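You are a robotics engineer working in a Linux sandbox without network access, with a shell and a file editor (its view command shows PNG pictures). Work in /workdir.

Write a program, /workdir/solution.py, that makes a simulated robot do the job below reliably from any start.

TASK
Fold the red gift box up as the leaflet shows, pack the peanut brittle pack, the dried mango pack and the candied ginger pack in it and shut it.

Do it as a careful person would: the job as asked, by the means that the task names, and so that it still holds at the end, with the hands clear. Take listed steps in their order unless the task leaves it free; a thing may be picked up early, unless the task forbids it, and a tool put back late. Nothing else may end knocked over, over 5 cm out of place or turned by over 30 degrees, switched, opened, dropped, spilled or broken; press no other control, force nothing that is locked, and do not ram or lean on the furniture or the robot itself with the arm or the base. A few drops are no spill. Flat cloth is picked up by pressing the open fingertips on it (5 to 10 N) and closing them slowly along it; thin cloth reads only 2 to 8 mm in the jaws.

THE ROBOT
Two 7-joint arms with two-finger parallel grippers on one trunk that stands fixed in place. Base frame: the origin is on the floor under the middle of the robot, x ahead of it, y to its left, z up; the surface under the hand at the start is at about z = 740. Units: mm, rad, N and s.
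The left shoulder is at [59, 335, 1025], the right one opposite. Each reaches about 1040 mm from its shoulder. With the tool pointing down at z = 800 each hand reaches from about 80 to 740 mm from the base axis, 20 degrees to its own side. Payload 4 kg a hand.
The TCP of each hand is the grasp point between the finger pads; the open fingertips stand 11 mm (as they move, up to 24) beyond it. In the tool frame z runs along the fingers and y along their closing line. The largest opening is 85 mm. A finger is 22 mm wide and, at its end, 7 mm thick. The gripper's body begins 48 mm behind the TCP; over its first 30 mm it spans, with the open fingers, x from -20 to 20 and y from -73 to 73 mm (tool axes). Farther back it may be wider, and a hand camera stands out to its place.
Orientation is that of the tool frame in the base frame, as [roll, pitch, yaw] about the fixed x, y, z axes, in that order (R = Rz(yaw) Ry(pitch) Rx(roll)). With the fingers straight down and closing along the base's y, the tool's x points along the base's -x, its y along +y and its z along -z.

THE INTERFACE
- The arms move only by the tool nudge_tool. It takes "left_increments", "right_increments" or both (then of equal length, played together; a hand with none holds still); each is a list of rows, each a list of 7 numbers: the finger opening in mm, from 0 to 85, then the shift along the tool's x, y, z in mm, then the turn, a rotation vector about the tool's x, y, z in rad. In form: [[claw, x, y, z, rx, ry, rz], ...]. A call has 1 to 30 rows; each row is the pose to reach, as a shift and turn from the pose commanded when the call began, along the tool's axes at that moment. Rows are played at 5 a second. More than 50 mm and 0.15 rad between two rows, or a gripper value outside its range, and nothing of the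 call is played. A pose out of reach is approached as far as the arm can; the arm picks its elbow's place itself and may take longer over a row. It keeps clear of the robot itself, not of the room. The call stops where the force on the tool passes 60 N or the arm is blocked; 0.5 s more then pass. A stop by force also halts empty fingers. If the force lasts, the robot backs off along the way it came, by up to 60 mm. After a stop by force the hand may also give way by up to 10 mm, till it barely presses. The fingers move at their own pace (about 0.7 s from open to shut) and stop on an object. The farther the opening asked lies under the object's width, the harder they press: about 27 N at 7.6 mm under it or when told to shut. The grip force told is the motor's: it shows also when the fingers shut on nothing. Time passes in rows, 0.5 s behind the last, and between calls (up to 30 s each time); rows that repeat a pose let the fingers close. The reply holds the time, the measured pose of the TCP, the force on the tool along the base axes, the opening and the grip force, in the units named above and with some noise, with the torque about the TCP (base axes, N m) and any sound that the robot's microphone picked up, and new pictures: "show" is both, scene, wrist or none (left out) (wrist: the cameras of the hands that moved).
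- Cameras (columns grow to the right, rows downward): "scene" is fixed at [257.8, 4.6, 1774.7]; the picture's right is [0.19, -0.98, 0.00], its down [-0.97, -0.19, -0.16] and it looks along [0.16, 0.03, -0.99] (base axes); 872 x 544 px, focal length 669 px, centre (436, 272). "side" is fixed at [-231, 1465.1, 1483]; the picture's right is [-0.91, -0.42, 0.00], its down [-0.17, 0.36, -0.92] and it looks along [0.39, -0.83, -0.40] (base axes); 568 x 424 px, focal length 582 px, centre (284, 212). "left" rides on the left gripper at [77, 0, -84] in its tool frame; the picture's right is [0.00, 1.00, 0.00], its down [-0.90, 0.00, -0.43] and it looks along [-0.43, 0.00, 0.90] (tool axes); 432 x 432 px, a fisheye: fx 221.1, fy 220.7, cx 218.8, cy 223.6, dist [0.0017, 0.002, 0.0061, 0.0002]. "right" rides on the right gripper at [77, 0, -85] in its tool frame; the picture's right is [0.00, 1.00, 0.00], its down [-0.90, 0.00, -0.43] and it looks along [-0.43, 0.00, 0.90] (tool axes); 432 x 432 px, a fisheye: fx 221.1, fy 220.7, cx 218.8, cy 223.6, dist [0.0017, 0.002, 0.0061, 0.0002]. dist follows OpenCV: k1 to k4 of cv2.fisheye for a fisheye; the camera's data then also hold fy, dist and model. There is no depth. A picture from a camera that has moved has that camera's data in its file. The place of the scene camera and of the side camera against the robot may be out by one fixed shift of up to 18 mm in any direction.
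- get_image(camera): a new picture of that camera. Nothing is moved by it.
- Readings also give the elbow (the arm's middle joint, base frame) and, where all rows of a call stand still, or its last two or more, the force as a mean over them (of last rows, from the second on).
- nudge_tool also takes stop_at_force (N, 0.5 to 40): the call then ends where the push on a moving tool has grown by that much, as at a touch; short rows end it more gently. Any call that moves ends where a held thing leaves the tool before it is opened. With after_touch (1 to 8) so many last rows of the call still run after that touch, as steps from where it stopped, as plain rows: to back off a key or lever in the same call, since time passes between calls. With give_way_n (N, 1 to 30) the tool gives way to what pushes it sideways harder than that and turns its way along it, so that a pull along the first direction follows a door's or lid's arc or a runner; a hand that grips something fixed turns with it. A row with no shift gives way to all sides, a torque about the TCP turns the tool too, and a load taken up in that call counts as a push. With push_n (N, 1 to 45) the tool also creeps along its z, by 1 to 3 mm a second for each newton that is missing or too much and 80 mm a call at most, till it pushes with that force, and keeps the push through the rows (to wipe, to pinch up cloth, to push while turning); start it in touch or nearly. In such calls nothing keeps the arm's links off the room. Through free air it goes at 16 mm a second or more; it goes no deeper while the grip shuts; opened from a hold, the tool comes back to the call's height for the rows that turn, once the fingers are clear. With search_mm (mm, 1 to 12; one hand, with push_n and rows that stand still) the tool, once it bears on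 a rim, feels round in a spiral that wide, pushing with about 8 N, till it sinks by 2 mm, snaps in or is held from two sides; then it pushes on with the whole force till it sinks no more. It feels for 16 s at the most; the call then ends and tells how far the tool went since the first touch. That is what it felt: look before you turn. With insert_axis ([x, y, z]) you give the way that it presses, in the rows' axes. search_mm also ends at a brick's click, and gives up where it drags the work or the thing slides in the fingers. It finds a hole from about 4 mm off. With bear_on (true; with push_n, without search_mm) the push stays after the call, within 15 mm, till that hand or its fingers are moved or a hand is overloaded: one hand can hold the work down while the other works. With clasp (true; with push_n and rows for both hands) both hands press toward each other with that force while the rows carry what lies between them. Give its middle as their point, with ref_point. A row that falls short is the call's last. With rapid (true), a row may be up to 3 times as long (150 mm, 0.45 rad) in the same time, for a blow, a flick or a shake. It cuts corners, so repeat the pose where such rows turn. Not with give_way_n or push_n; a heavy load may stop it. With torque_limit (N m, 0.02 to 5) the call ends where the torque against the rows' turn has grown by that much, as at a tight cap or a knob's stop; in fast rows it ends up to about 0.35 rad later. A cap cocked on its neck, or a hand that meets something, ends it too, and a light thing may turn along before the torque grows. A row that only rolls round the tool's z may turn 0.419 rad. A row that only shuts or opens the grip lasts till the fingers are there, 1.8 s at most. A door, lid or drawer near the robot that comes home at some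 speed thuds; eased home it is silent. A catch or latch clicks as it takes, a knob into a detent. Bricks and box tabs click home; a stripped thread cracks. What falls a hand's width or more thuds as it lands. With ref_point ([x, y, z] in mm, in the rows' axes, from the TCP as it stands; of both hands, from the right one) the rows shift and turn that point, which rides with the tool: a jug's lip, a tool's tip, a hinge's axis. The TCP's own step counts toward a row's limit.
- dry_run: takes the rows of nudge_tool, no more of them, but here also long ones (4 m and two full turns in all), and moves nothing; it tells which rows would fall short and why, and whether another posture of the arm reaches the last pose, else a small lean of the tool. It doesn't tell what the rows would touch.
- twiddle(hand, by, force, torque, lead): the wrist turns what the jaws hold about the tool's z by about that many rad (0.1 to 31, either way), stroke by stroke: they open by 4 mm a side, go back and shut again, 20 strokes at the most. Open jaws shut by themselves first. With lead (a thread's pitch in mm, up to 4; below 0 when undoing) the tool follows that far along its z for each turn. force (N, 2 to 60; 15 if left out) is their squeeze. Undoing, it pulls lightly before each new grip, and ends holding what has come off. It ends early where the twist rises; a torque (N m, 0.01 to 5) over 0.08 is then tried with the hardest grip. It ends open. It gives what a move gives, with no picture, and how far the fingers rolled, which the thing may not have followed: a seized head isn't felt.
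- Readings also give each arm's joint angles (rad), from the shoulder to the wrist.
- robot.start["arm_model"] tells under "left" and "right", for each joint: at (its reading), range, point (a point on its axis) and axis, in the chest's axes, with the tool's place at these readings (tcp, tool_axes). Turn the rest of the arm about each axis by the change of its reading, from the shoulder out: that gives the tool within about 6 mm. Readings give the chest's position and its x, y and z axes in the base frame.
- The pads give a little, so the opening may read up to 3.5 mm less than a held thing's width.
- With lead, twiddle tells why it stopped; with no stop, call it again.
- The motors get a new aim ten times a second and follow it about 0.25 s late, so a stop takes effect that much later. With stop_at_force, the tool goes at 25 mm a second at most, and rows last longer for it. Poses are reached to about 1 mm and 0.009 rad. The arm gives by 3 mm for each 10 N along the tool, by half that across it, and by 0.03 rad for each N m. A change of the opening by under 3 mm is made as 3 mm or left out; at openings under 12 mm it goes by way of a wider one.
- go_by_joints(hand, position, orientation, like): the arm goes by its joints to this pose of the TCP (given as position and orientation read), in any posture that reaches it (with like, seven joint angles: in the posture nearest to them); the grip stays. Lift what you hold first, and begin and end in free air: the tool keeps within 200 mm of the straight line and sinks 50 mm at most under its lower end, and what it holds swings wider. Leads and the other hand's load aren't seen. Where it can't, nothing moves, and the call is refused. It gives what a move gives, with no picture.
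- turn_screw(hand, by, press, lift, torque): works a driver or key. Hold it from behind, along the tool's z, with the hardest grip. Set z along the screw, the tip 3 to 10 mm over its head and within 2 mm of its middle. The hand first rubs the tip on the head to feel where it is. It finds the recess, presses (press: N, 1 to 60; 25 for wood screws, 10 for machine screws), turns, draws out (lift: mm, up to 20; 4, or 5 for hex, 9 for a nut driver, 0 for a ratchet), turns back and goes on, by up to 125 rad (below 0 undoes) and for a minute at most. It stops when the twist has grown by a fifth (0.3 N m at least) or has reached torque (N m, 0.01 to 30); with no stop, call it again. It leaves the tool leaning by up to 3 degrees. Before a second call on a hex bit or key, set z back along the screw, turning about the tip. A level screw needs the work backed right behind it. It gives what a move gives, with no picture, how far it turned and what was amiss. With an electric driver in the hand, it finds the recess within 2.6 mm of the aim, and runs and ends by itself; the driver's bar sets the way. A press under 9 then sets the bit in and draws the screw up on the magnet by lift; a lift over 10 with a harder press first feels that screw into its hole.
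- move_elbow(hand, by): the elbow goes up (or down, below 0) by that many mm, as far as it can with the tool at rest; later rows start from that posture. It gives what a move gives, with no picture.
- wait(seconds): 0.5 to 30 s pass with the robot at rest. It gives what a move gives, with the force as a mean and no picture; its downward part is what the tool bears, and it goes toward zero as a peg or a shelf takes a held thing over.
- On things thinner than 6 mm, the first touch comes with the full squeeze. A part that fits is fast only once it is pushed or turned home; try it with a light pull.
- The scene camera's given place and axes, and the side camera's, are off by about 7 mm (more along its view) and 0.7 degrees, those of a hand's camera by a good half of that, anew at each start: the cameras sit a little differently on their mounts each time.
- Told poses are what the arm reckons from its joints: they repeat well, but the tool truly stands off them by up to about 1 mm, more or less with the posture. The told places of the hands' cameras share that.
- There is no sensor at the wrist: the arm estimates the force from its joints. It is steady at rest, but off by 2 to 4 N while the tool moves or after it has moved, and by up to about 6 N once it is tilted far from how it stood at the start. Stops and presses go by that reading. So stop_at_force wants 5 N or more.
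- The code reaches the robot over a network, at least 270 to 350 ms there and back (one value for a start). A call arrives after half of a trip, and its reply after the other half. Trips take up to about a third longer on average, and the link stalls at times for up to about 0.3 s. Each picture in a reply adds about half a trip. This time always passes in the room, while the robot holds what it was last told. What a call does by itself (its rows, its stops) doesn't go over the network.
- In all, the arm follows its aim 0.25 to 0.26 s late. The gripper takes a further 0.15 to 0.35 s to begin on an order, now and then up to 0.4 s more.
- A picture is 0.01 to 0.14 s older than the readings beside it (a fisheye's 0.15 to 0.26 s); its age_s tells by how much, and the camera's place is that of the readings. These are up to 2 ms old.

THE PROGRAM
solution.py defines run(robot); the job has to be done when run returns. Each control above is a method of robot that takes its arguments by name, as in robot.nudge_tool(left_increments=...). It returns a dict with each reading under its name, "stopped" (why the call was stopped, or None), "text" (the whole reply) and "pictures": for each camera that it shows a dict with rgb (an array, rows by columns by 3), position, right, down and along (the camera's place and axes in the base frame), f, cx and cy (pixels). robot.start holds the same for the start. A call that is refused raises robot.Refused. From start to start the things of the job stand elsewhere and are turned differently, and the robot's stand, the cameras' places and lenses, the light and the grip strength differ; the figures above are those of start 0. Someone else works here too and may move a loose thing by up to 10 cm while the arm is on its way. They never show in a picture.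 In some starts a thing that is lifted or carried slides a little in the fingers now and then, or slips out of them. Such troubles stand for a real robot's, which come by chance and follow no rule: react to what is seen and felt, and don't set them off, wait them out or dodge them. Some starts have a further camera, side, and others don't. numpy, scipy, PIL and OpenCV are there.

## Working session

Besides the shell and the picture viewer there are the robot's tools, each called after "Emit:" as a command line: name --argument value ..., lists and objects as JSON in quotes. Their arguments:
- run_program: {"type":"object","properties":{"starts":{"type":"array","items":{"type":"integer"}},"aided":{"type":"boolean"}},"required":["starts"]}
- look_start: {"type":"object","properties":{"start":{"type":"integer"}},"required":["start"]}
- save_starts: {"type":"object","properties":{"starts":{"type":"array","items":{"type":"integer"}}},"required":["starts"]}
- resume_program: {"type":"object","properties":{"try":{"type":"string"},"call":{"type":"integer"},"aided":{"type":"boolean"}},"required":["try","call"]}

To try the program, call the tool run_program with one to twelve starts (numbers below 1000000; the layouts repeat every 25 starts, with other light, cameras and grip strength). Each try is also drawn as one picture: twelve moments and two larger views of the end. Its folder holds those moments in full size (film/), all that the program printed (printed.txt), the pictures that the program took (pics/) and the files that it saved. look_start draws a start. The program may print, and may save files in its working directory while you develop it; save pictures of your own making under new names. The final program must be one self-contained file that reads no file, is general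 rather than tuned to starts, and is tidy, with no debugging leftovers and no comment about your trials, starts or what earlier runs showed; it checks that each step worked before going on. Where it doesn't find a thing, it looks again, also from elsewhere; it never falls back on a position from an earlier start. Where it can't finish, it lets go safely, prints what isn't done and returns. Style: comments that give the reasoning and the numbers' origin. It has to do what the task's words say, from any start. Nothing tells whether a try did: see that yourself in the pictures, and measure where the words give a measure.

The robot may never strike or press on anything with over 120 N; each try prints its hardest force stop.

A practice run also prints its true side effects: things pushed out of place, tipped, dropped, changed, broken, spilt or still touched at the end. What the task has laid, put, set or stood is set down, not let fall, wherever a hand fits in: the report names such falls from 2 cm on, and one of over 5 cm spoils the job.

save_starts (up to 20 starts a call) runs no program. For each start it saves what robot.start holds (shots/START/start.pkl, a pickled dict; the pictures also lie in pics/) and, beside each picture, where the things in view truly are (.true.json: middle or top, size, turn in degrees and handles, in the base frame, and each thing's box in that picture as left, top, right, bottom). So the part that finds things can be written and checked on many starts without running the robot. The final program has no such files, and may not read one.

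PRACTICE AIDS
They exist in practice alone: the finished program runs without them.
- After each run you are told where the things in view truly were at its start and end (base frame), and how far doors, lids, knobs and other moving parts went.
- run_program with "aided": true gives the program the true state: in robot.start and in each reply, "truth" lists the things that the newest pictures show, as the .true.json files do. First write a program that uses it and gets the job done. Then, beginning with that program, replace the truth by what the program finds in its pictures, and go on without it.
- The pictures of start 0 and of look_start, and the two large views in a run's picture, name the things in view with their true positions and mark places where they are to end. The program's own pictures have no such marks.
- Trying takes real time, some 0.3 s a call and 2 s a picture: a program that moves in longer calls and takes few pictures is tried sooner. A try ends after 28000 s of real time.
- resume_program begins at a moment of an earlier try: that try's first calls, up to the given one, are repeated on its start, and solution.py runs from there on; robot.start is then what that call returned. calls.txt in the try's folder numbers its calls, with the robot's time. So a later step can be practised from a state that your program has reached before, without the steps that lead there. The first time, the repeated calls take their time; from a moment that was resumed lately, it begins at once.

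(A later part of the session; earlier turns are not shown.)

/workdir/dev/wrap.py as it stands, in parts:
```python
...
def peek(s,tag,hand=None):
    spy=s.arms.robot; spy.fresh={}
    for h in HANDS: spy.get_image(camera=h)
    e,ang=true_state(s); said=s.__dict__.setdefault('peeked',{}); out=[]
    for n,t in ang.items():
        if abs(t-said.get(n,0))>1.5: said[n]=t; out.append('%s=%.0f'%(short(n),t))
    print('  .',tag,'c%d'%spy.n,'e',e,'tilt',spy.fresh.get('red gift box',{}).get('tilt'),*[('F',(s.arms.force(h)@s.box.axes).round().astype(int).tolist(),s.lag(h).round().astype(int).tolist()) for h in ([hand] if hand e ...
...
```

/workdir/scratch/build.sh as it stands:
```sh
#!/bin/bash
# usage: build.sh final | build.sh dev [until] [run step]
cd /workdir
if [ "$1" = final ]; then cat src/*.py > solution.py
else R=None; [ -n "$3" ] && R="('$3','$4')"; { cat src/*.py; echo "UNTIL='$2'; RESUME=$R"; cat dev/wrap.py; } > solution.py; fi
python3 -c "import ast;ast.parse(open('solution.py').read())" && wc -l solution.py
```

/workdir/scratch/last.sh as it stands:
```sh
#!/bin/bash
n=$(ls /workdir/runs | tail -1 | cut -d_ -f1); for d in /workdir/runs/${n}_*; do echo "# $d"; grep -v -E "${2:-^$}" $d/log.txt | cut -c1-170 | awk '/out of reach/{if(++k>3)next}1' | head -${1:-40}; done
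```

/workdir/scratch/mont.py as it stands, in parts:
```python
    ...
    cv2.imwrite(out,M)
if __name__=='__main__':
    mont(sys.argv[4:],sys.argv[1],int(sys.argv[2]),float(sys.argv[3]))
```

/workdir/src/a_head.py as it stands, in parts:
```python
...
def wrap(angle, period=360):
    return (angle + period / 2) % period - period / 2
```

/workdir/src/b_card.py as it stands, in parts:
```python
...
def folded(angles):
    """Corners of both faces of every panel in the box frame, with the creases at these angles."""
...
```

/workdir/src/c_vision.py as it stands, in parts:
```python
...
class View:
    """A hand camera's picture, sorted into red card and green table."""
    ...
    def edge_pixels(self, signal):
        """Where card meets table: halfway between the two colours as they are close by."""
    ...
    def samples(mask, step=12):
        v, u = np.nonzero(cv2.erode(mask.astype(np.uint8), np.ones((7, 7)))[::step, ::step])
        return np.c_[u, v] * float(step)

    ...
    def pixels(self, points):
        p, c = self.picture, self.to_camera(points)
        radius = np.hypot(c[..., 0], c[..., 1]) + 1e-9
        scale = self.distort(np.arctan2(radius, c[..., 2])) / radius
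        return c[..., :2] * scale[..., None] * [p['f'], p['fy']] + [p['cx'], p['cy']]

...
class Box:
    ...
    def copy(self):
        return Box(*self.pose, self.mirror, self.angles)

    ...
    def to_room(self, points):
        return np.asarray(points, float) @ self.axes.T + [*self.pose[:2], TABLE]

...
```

```bash
cd /workdir && scratch/last.sh
```

```text
# /workdir/runs/033_start2
box [337.  224.1   3.8] -1 board [ 363.8 -155.6  769.1] e [ 0.2  0.1 -0. ] slack -104
 slide [337.  224.1   3.8] [ 48.   30.  -19.2] slack -104
 c24 t53 cost0.01 mv29 e0.2,0.3 
 c32 t63 cost0.05 mv2 e0.1,-2.6,-0.2 
 c44 t97 cost0.01 mv3 e-0.1,0.8 Fs=96 Ffe=-41/-41 Fbe=-40/-41
 slide [385.3 251.7 -11.9] [ 0.   0.  -3.5] slack 2
 c53 t111 cost0.02 mv10 e0.3,0.2 
 c73 t156 cost0.02 mv2 e0.3,0.2,-0.1 Fs=103 Ns=85/83 Nfe=-39/-39 Nbe=-39/-39
 c93 t197 cost0.02 mv3 e0.8,0.2,-0.1 Ffe=-40 Fbe=79/84 Ns=90/87 Nbe=79/82
 c113 t239 cost0.03 mv0 e0.5,0.1 Fs=90 Ffe=79/82 Nfe=79/83
 c132 t275 cost0.03 mv1 e0.8,-0.0 wt=9/1 iw=14/27 Fbe=98/84
 c147 t302 cost0.03 mv2 e0.1,0.6 Fbe=92/84
 c162 t330 cost0.02 mv1 e0.4,0.4 wt=10/1
 c177 t356 cost0.02 mv2 e0.3,0.2 
 c192 t381 cost0.02 mv3 e-0.1,0.4 
FAILED Failed('raising the front wall')
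end c192 t381
# /workdir/runs/033_start3
box [492.9 103.9  -1.5] 1 board [ 503.9 -319.3  767.4] e [-0.5 -0.1  0.3] slack -21
 slide [492.9 103.9  -1.5] [36.  10.  -1.7] slack -21
 c24 t51 cost0.01 mv8 e-0.9,-0.1 
 c44 t94 cost0.01 mv3 e-0.7,0.2 Fs=86 Ffe=-39/-40 Fbe=-41/-40
 c63 t137 cost0.01 mv3 e-0.9,-0.3,0.2 Ns=86/83 Nfe=-41/-42 Nbe=-43/-42
 c83 t178 cost0.02 mv1 e-0.6,-0.0,0.2 Fbe=79/82 Nbe=81/82
 c103 t219 cost0.02 mv3 e-0.6,0.1 Ffe=80/83 Ns=92 Nfe=80/82
 c122 t251 cost0.01 mv4 e-0.5,-0.3 fw=38/38 wt=10/6 iw=15/18
  STOP c133 stopped in row 7 (left hand): the held thing left the tool; the commanded pose i
  TEXT c144 heard: click, click
 c150 t310 cost0.01 mv2 e-0.2,0.8 fw=88/90 wt=83/80 iw=97/99 Fs=92 Ffe=89/90 Nfe=89/90 Nbe=89/82
 c169 t350 cost0.01 mv1 e-0.7,0.4 fl=85/82
 c188 t390 cost0.00 mv2 e-0.4,0.7 Nwg=98/94
 c208 t432 cost0.01 mv3 e-0.5,-0.4 Fs=93 Fwg=96/93
slid 0.6324789061727132 [ 0.6  1.5 -1.6] [8.  1.3] [12. -0.]
slid 0.7061898412840937 [ 0.4 -1.1  2.5] [-11.5  -1.6] [-12.  -0.]
slid 0.5999970292334138 [ 0.5  1.9 -1.3] [-6.1  2.9] [-0. -0.]
 c297 t621 cost0.00 mv1 e0.1,0.6 bw=21/25 fl=50/49
 c313 t662 cost0.02 mv8 e1.3,12.8 fw=59/90 wt=11/80 iw=30/99 bw=69/52 L=35/52 fl=50/34 Fbe=89 Nbe=89/86
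 c316 t672 cost0.03 mv15 e-0.2,-0.3,0.2 bw=53/52 L=51/52 fl=32/34
shutting the lid: the box was moved
 c320 t680 cost0.01 mv19 e2.7,18.2 bw=76/52 L=28/52 fl=54/34 Fbe=70 Fwg=63/93 Nbe=59/86
 c323 t689 cost0.04 mv9 e-0.3,10.3,0.3 bw=66/52 L=41/52 fl=47/34 Fs=85 Fwg=82/93 Ns=73/89
shutting the lid: the box was moved
 c327 t697 cost0.01 mv3 e1.3,11.2 fw=72/90 wt=-19/80 iw=13/99 Fbe=89 Ns=94 Nbe=89/86
 c330 t706 cost0.03 mv12 e-0.2,-0.2,0.4 bw=53/52 L=51/52 fl=30/34 Ns=94/89
shutting the lid: the box was moved
 c334 t714 cost0.01 mv2 e-0.3,-1.9 fl=23/34 Fwg=88/93
 c337 t723 cost0.02 mv14 e2.9,-7.3,-2.3 bw=44 L=59/52
shutting the lid: the box was moved
 c341 t730 cost0.01 mv17 e-0.3,0.9 fw=82/90 bw=55/52 L=49/52 fl=37/34 Fbe=51/86 Fwg=65/93
FAILED Failed('shutting the lid')
end c341 t730
# /workdir/runs/033_start5
box [461.1 303.2  -1. ] 1 board [ 508.3 -181.3  768.6] e [-0.4  1.1  0.1] slack -21
 slide [461.1 303.2  -1. ] [-32.  -10.    0.7] slack -21
 c24 t51 cost0.01 mv11 e-0.3,1.3,-0.0 
folding the far side: the edge slid off the pad
 c41 t77 cost0.01 mv6 e-1.0,0.4 
 c62 t122 cost0.02 mv6 e-0.9,1.6 Fs=86 Ffe=-39/-40 Fbe=-41/-40
folding the near side: the edge slid off the pad
 c78 t148 cost0.02 mv2 e-0.6,0.6 
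 c98 t193 cost0.02 mv3 e-0.5,1.0,-0.3 Ns=86/83 Nfe=-39/-40 Nbe=-42/-41
 c118 t232 cost0.02 mv1 e-0.9,1.3,0.1 Fbe=79/82 Nbe=80/82
 c138 t273 cost0.02 mv4 e-0.2,1.4 Ffe=79/83 Nfe=78/82
 c156 t306 cost0.00 mv3 e-0.3,1.8 fw=38/39 wt=15/8 iw=17/17
  STOP c167 stopped in row 7 (left hand): the held thing left the tool; the commanded pose i
 c188 t370 cost0.13 mv110 e17.8,26.3,-2.5 fw=52/89 wt=27/83 iw=16/83 Fs=80/90 Ffe=89/90 Ns=75/90 Nfe=87/90
 slide [323.3 375.    3.4] [100.  -70.    2.3] slack -90
 c191 t378 cost0.02 mv46 e3.2,-1.9,-1.1 fw=86/89 wt=7/82 iw=3/84 bw=0/6 L=0/5 Ns=69
 slide [288.3 333.1   4.7] [136. -30.   1.] slack -123
 c194 t381 cost0.02 mv46 e3.9,-1.6,-1.5 
 slide [253.6 290.4   5.9] [172.    0.   -0.2] slack -153
  TEXT c195 left hand out of reach, approached as far as the arm can: row 3 (row 3: joint 4 at its end (1 is at the shoulder); short by 11.0 m
 c197 t388 cost0.19 mv78 e5.2,-5.4,-11.8 Fbe=70/82
 slide [219.3 243.4  17.6] [200.   50.   -8.9] slack -187
  TEXT c198 left hand out of reach, approached as far as the arm can: row 1 (row 1: joint 4 at its end (1 is at the shoulder); short by 12.0 m
 c200 t391 cost0.04 mv43 e7.9,-1.1,-2.1 fw=93/89 bw=0/1 Ns=63/90 Nbe=73
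  TEXT c201 left hand out of reach, approached as far as the arm can: row 1 (row 1: joint 4 at its end (1 is at the shoulder); short by 30.0 m
 c203 t394 cost0.01 mv23 e-0.2,1.8,0.1 fw=53/51 wt=28/54 iw=18/51 L=0/-0 Nfe=80/87 Nbe=73/82
locking the front wall: the box was moved
  TEXT c205 left hand out of reach, approached as far as the arm can: row 2 (row 2: joint 4 at its end (1 is at the shoulder); short by 24.0 m
 c207 t399 cost0.00 mv1 e-0.2,1.1,0.2 wt=83/54 iw=97/51 Fs=90/90 Ns=89/90 Nfe=89/87
 slide [221.8 215.6   8.9] [200.   70.   -0.2] slack -179
  TEXT c208 left hand out of reach, approached as far as the arm can: row 4 (row 4: joint 4 at its end (1 is at the shoulder); short by 21.0 m
  TEXT c211 left hand out of reach, approached as far as the arm can: row 1 (row 1: joint 4 at its end (1 is at the shoulder); short by 38.0 m
  TEXT c212 left hand out of reach, approached as far as the arm can: row 1 (row 1: joint 4 at its end (1 is at the shoulder); short by 19.0 m
 c216 t414 cost0.00 mv206 e0.6,1.5 wt=72/54
 slide [221.7 215.4   8.8] [200.   70.   -0.1] slack -179
  TEXT c217 left hand out of reach, approached as far as the arm can: row 7 (row 7: joint 4 at its end (1 is at the shoulder); short by 26.0 m
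  TEXT c220 left hand out of reach, approached as far as the arm can: row 1 (row 1: joint 4 at its end (1 is at the shoulder); short by 39.0 m
  TEXT c221 left hand out of reach, approached as far as the arm can: row 1 (row 1: joint 4 at its end (1 is at the shoulder); short by 20.0 m
 c225 t426 cost0.00 mv205 e0.2,1.6 wt=64/54
 slide [222.  215.4   8.8] [200.   70.   -0.1] slack -179
  TEXT c226 left hand out of reach, approached as far as the arm can: row 7 (row 7: joint 4 at its end (1 is at the shoulder); short by 21.0 m
  TEXT c229 left hand out of reach, approached as far as the arm can: row 1 (row 1: joint 4 at its end (1 is at the shoulder); short by 38.0 m
  TEXT c230 left hand out of reach, approached as far as the arm can: row 1 (row 1: joint 4 at its end (1 is at the shoulder); short by 19.0 m
 c234 t438 cost0.00 mv206 e0.1,1.2 
 slide [222.  215.8   8.7] [200.  70.   0.] slack -179
  TEXT c235 left hand out of reach, approached as far as the arm can: row 7 (row 7: joint 4 at its end (1 is at the shoulder); short by 25.0 m
  TEXT c238 left hand out of reach, approached as far as the arm can: row 1 (row 1: joint 4 at its end (1 is at the shoulder); short by 39.0 m
  TEXT c239 left hand out of reach, approached as far as the arm can: row 1 (row 1: joint 4 at its end (1 is at the shoulder); short by 20.0 m
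 c243 t451 cost0.00 mv205 e0.5,1.4 
  TEXT c253 left hand out of reach, approached as far as the arm can: row 17 (row 17: joint 4 at its end (1 is at the shoulder); short by 6.0 
  TEXT c254 left hand out of reach, approached as far as the arm can: row 1 (row 1: joint 4 at its end (1 is at the shoulder); short by 6.0 mm
  TEXT c255 left hand out of reach, approached as far as the arm can: row 1 (row 1: joint 4 at its end (1 is at the shoulder); short by 8.0 mm
  TEXT c259 left hand out of reach, approached as far as the arm can: row 1 (row 1: joint 4 at its end (1 is at the shoulder); short by 7.0 mm
  TEXT c261 left hand out of reach, approached as far as the arm can: row 1 (row 1: joint 4 at its end (1 is at the shoulder); short by 7.0 mm
  TEXT c263 left hand out of reach, approached as far as the arm can: row 1 (row 1: joint 4 at its end (1 is at the shoulder); short by 7.0 mm
  TEXT c265 left hand out of reach, approached as far as the arm can: row 1 (row 1: joint 4 at its end (1 is at the shoulder); short by 7.0 mm
  TEXT c267 left hand out of reach, approached as far as the arm can: row 1 (row 1: joint 4 at its end (1 is at the shoulder); short by 7.0 mm
  TEXT c269 left hand out of reach, approached as far as the arm can: row 1 (row 1: joint 4 at its end (1 is at the shoulder); short by 7.0 mm
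  TEXT c271 left hand out of reach, approached as far as the arm can: row 1 (row 1: joint 4 at its end (1 is at the shoulder); short by 7.0 mm
  TEXT c273 left hand out of reach, approached as far as the arm can: row 4 (row 4: the arm would meet the robot's body; short by 10.0 mm and 
 c275 t500 cost0.00 mv27 e0.1,0.9,0.3 fw=45/45 wt=42/54 iw=57/51
 slide [223.3 196.6   6.3] [200.   70.   -0.6] slack -175
  TEXT c276 left hand out of reach, approached as far as the arm can: row 1 (row 1: joint 4 at its end (1 is at the shoulder); short by 26.0 m
  TEXT c279 left hand out of reach, approached as far as the arm can: row 1 (row 1: joint 4 at its end (1 is at the shoulder); short by 38.0 m
  TEXT c280 left hand out of reach, approached as far as the arm can: row 1 (row 1: joint 4 at its end (1 is at the shoulder); short by 21.0 m
  TEXT c281 right hand out of reach, approached as far as the arm can: row 7 (row 7: the arm would meet the robot's body; short by 8.0 mm and 
 c284 t515 cost0.00 mv207 e-0.1,1.6,0.2 
 slide [223.6 196.1   6.4] [200.   70.   -0.7] slack -175
  TEXT c288 left hand out of reach, approached as far as the arm can: row 1 (row 1: joint 4 at its end (1 is at the shoulder); short by 31.0 m
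  TEXT c289 left hand out of reach, approached as far as the arm can: row 1 (row 1: joint 4 at its end (1 is at the shoulder); short by 10.0 m
 c293 t531 cost0.00 mv208 e0.1,1.9 wt=49/54
 slide [224.1 196.1   6.4] [200.   70.   -0.7] slack -175
  TEXT c297 left hand out of reach, approached as far as the arm can: row 1 (row 1: joint 4 at its end (1 is at the shoulder); short by 31.0 m
  TEXT c298 left hand out of reach, approached as far as the arm can: row 1 (row 1: joint 4 at its end (1 is at the shoulder); short by 10.0 m
 c302 t544 cost0.00 mv208 e-0.2,1.5 
 slide [224.3 196.5   6.3] [200.   70.   -0.6] slack -174
  TEXT c306 left hand out of reach, approached as far as the arm can: row 1 (row 1: joint 4 at its end (1 is at the shoulder); short by 31.0 m
  TEXT c307 left hand out of reach, approached as far as the arm can: row 1 (row 1: joint 4 at its end (1 is at the shoulder); short by 13.0 m
 c311 t556 cost0.00 mv208 e0.5,1.4 
  TEXT c321 left hand out of reach, approached as far as the arm can: row 16 (row 16: joint 4 at its end (1 is at the shoulder); short by 3.0 
  TEXT c322 left hand out of reach, approached as far as the arm can: row 1 (row 1: joint 4 at its end (1 is at the shoulder); short by 6.0 mm
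  TEXT c323 left hand out of reach, approached as far as the arm can: row 1 (row 1: joint 4 at its end (1 is at the shoulder); short by 7.0 mm
  TEXT c327 left hand out of reach, approached as far as the arm can: row 1 (row 1: joint 4 at its end (1 is at the shoulder); short by 6.0 mm
  TEXT c329 left hand out of reach, approached as far as the arm can: row 1 (row 1: joint 4 at its end (1 is at the shoulder); short by 6.0 mm
  TEXT c331 left hand out of reach, approached as far as the arm can: row 1 (row 1: joint 4 at its end (1 is at the shoulder); short by 7.0 mm
  TEXT c333 left hand out of reach, approached as far as the arm can: row 1 (row 1: joint 4 at its end (1 is at the shoulder); short by 7.0 mm
  TEXT c335 left hand out of reach, approached as far as the arm can: row 1 (row 1: joint 4 at its end (1 is at the shoulder); short by 7.0 mm
  TEXT c337 left hand out of reach, approached as far as the arm can: row 1 (row 1: joint 4 at its end (1 is at the shoulder); short by 7.0 mm
  TEXT c339 left hand out of reach, approached as far as the arm can: row 1 (row 1: joint 4 at its end (1 is at the shoulder); short by 7.0 mm
  TEXT c341 left hand out of reach, approached as far as the arm can: row 5 (row 5: the arm would meet the robot's body; short by 19.0 mm and 
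 c343 t610 cost0.00 mv42 e-0.1,-0.4,0.4 fw=41/39
 slide [199.1 171.7  10.4] [200.  110.   -1.7] slack -179
  TEXT c344 left hand out of reach, approached as far as the arm can: row 1 (row 1: the arm would meet the robot's body; short by 37.0 mm and 
  TEXT c347 left hand out of reach, approached as far as the arm can: row 1 (row 1: joint 4 at its end (1 is at the shoulder); short by 44.0 m
  TEXT c348 left hand out of reach, approached as far as the arm can: row 1 (row 1: joint 4 at its end (1 is at the shoulder); short by 25.0 m
  TEXT c349 right hand out of reach, approached as far as the arm can: row 10 (row 10: the arm would meet the other arm; short by 28.0 mm and 
 c352 t627 cost0.00 mv211 e0.2,1.2,0.2 
 slide [199.  170.8  10.6] [200.  110.   -1.9] slack -179
  TEXT c353 left hand out of reach, approached as far as the arm can: row 8 (row 8: joint 4 at its end (1 is at the shoulder); short by 18.0 m
  TEXT c356 left hand out of reach, approached as far as the arm can: row 1 (row 1: joint 4 at its end (1 is at the shoulder); short by 36.0 m
  TEXT c357 left hand out of reach, approached as far as the arm can: row 1 (row 1: joint 4 at its end (1 is at the shoulder); short by 20.0 m
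 c361 t641 cost0.00 mv213 e0.5,0.4 
 slide [198.6 171.5  10.8] [200.  140.    0.9] slack -179
  TEXT c362 left hand out of reach, approached as far as the arm can: row 8 (row 8: the arm would meet the robot's body; short by 14.0 mm and 
  TEXT c365 left hand out of reach, approached as far as the arm can: row 1 (row 1: joint 4 at its end (1 is at the shoulder); short by 37.0 m
  TEXT c366 left hand out of reach, approached as far as the arm can: row 1 (row 1: joint 4 at its end (1 is at the shoulder); short by 21.0 m
  TEXT c367 right hand out of reach, approached as far as the arm can: row 5 (row 5: joint 4 at its end (1 is at the shoulder); short by 11.0 
 c370 t655 cost0.13 mv230 e-3.2,-0.1,-8.7 
 slide [202.  173.7  19.7] [200. 110. -11.] slack -167
  TEXT c371 left hand out of reach, approached as far as the arm can: row 8 (row 8: joint 4 at its end (1 is at the shoulder); short by 15.0 m
 c373 t661 cost0.20 mv6 e2.3,2.6,-9.7 Fs=82/90 Ffe=141/87 Ns=80/91 Nbe=64
  TEXT c374 left hand out of reach, approached as far as the arm can: row 1 (row 1: joint 4 at its end (1 is at the shoulder); short by 37.0 m
  TEXT c375 left hand out of reach, approached as far as the arm can: row 1 (row 1: joint 4 at its end (1 is at the shoulder); short by 21.0 m
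  TEXT c377 left hand out of reach, approached as far as the arm can: row 2 (row 2: the arm would meet the other arm; short by 23.0 mm and 0.0
 c379 t668 cost0.01 mv211 e-0.6,0.9,0.2 wt=43/54 Fs=93/90 Nbe=64/82
  TEXT c380 left hand out of reach, approached as far as the arm can: row 1 (row 1: joint 4 at its end (1 is at the shoulder); short by 9.0 mm
  TEXT c388 left hand out of reach, approached as far as the arm can: row 1 (row 1: joint 4 at its end (1 is at the shoulder); short by 16.0 m
  TEXT c389 left hand out of reach, approached as far as the arm can: row 1 (row 1: joint 4 at its end (1 is at the shoulder); short by 14.0 m
  TEXT c390 left hand out of reach, approached as far as the arm can: row 1 (row 1: joint 4 at its end (1 is at the shoulder); short by 12.0 m
  TEXT c391 left hand out of reach, approached as far as the arm can: row 1 (row 1: joint 4 at its end (1 is at the shoulder); short by 12.0 m
  TEXT c392 left hand out of reach, approached as far as the arm can: row 1 (row 1: joint 4 at its end (1 is at the shoulder); short by 33.0 m
  TEXT c395 left hand out of reach, approached as far as the arm can: row 1 (row 1: joint 4 at its end (1 is at the shoulder); short by 31.0 m
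  TEXT c397 left hand out of reach, approached as far as the arm can: row 1 (row 1: joint 4 at its end (1 is at the shoulder); short by 31.0 m
  TEXT c399 left hand out of reach, approached as far as the arm can: row 1 (row 1: joint 4 at its end (1 is at the shoulder); short by 29.0 m
  TEXT c401 left hand out of reach, approached as far as the arm can: row 1 (row 1: joint 4 at its end (1 is at the shoulder); short by 29.0 m
  TEXT c403 left hand out of reach, approached as far as the arm can: row 1 (row 1: joint 4 at its end (1 is at the shoulder); short by 27.0 m
  TEXT c405 left hand out of reach, approached as far as the arm can: row 1 (row 1: joint 4 at its end (1 is at the shoulder); short by 42.0 m
  TEXT c407 left hand out of reach, approached as far as the arm can: row 1 (row 1: joint 4 at its end (1 is at the shoulder); short by 41.0 m
  TEXT c409 left hand out of reach, approached as far as the arm can: row 1 (row 1: joint 4 at its end (1 is at the shoulder); short by 25.0 m
 c411 t715 cost0.00 mv2 e-0.6,0.6,0.3 wt=82/54 iw=97/51 Ffe=89/87 Ns=89/91
FAILED Failed('locking the front wall')
end c411 t715
```

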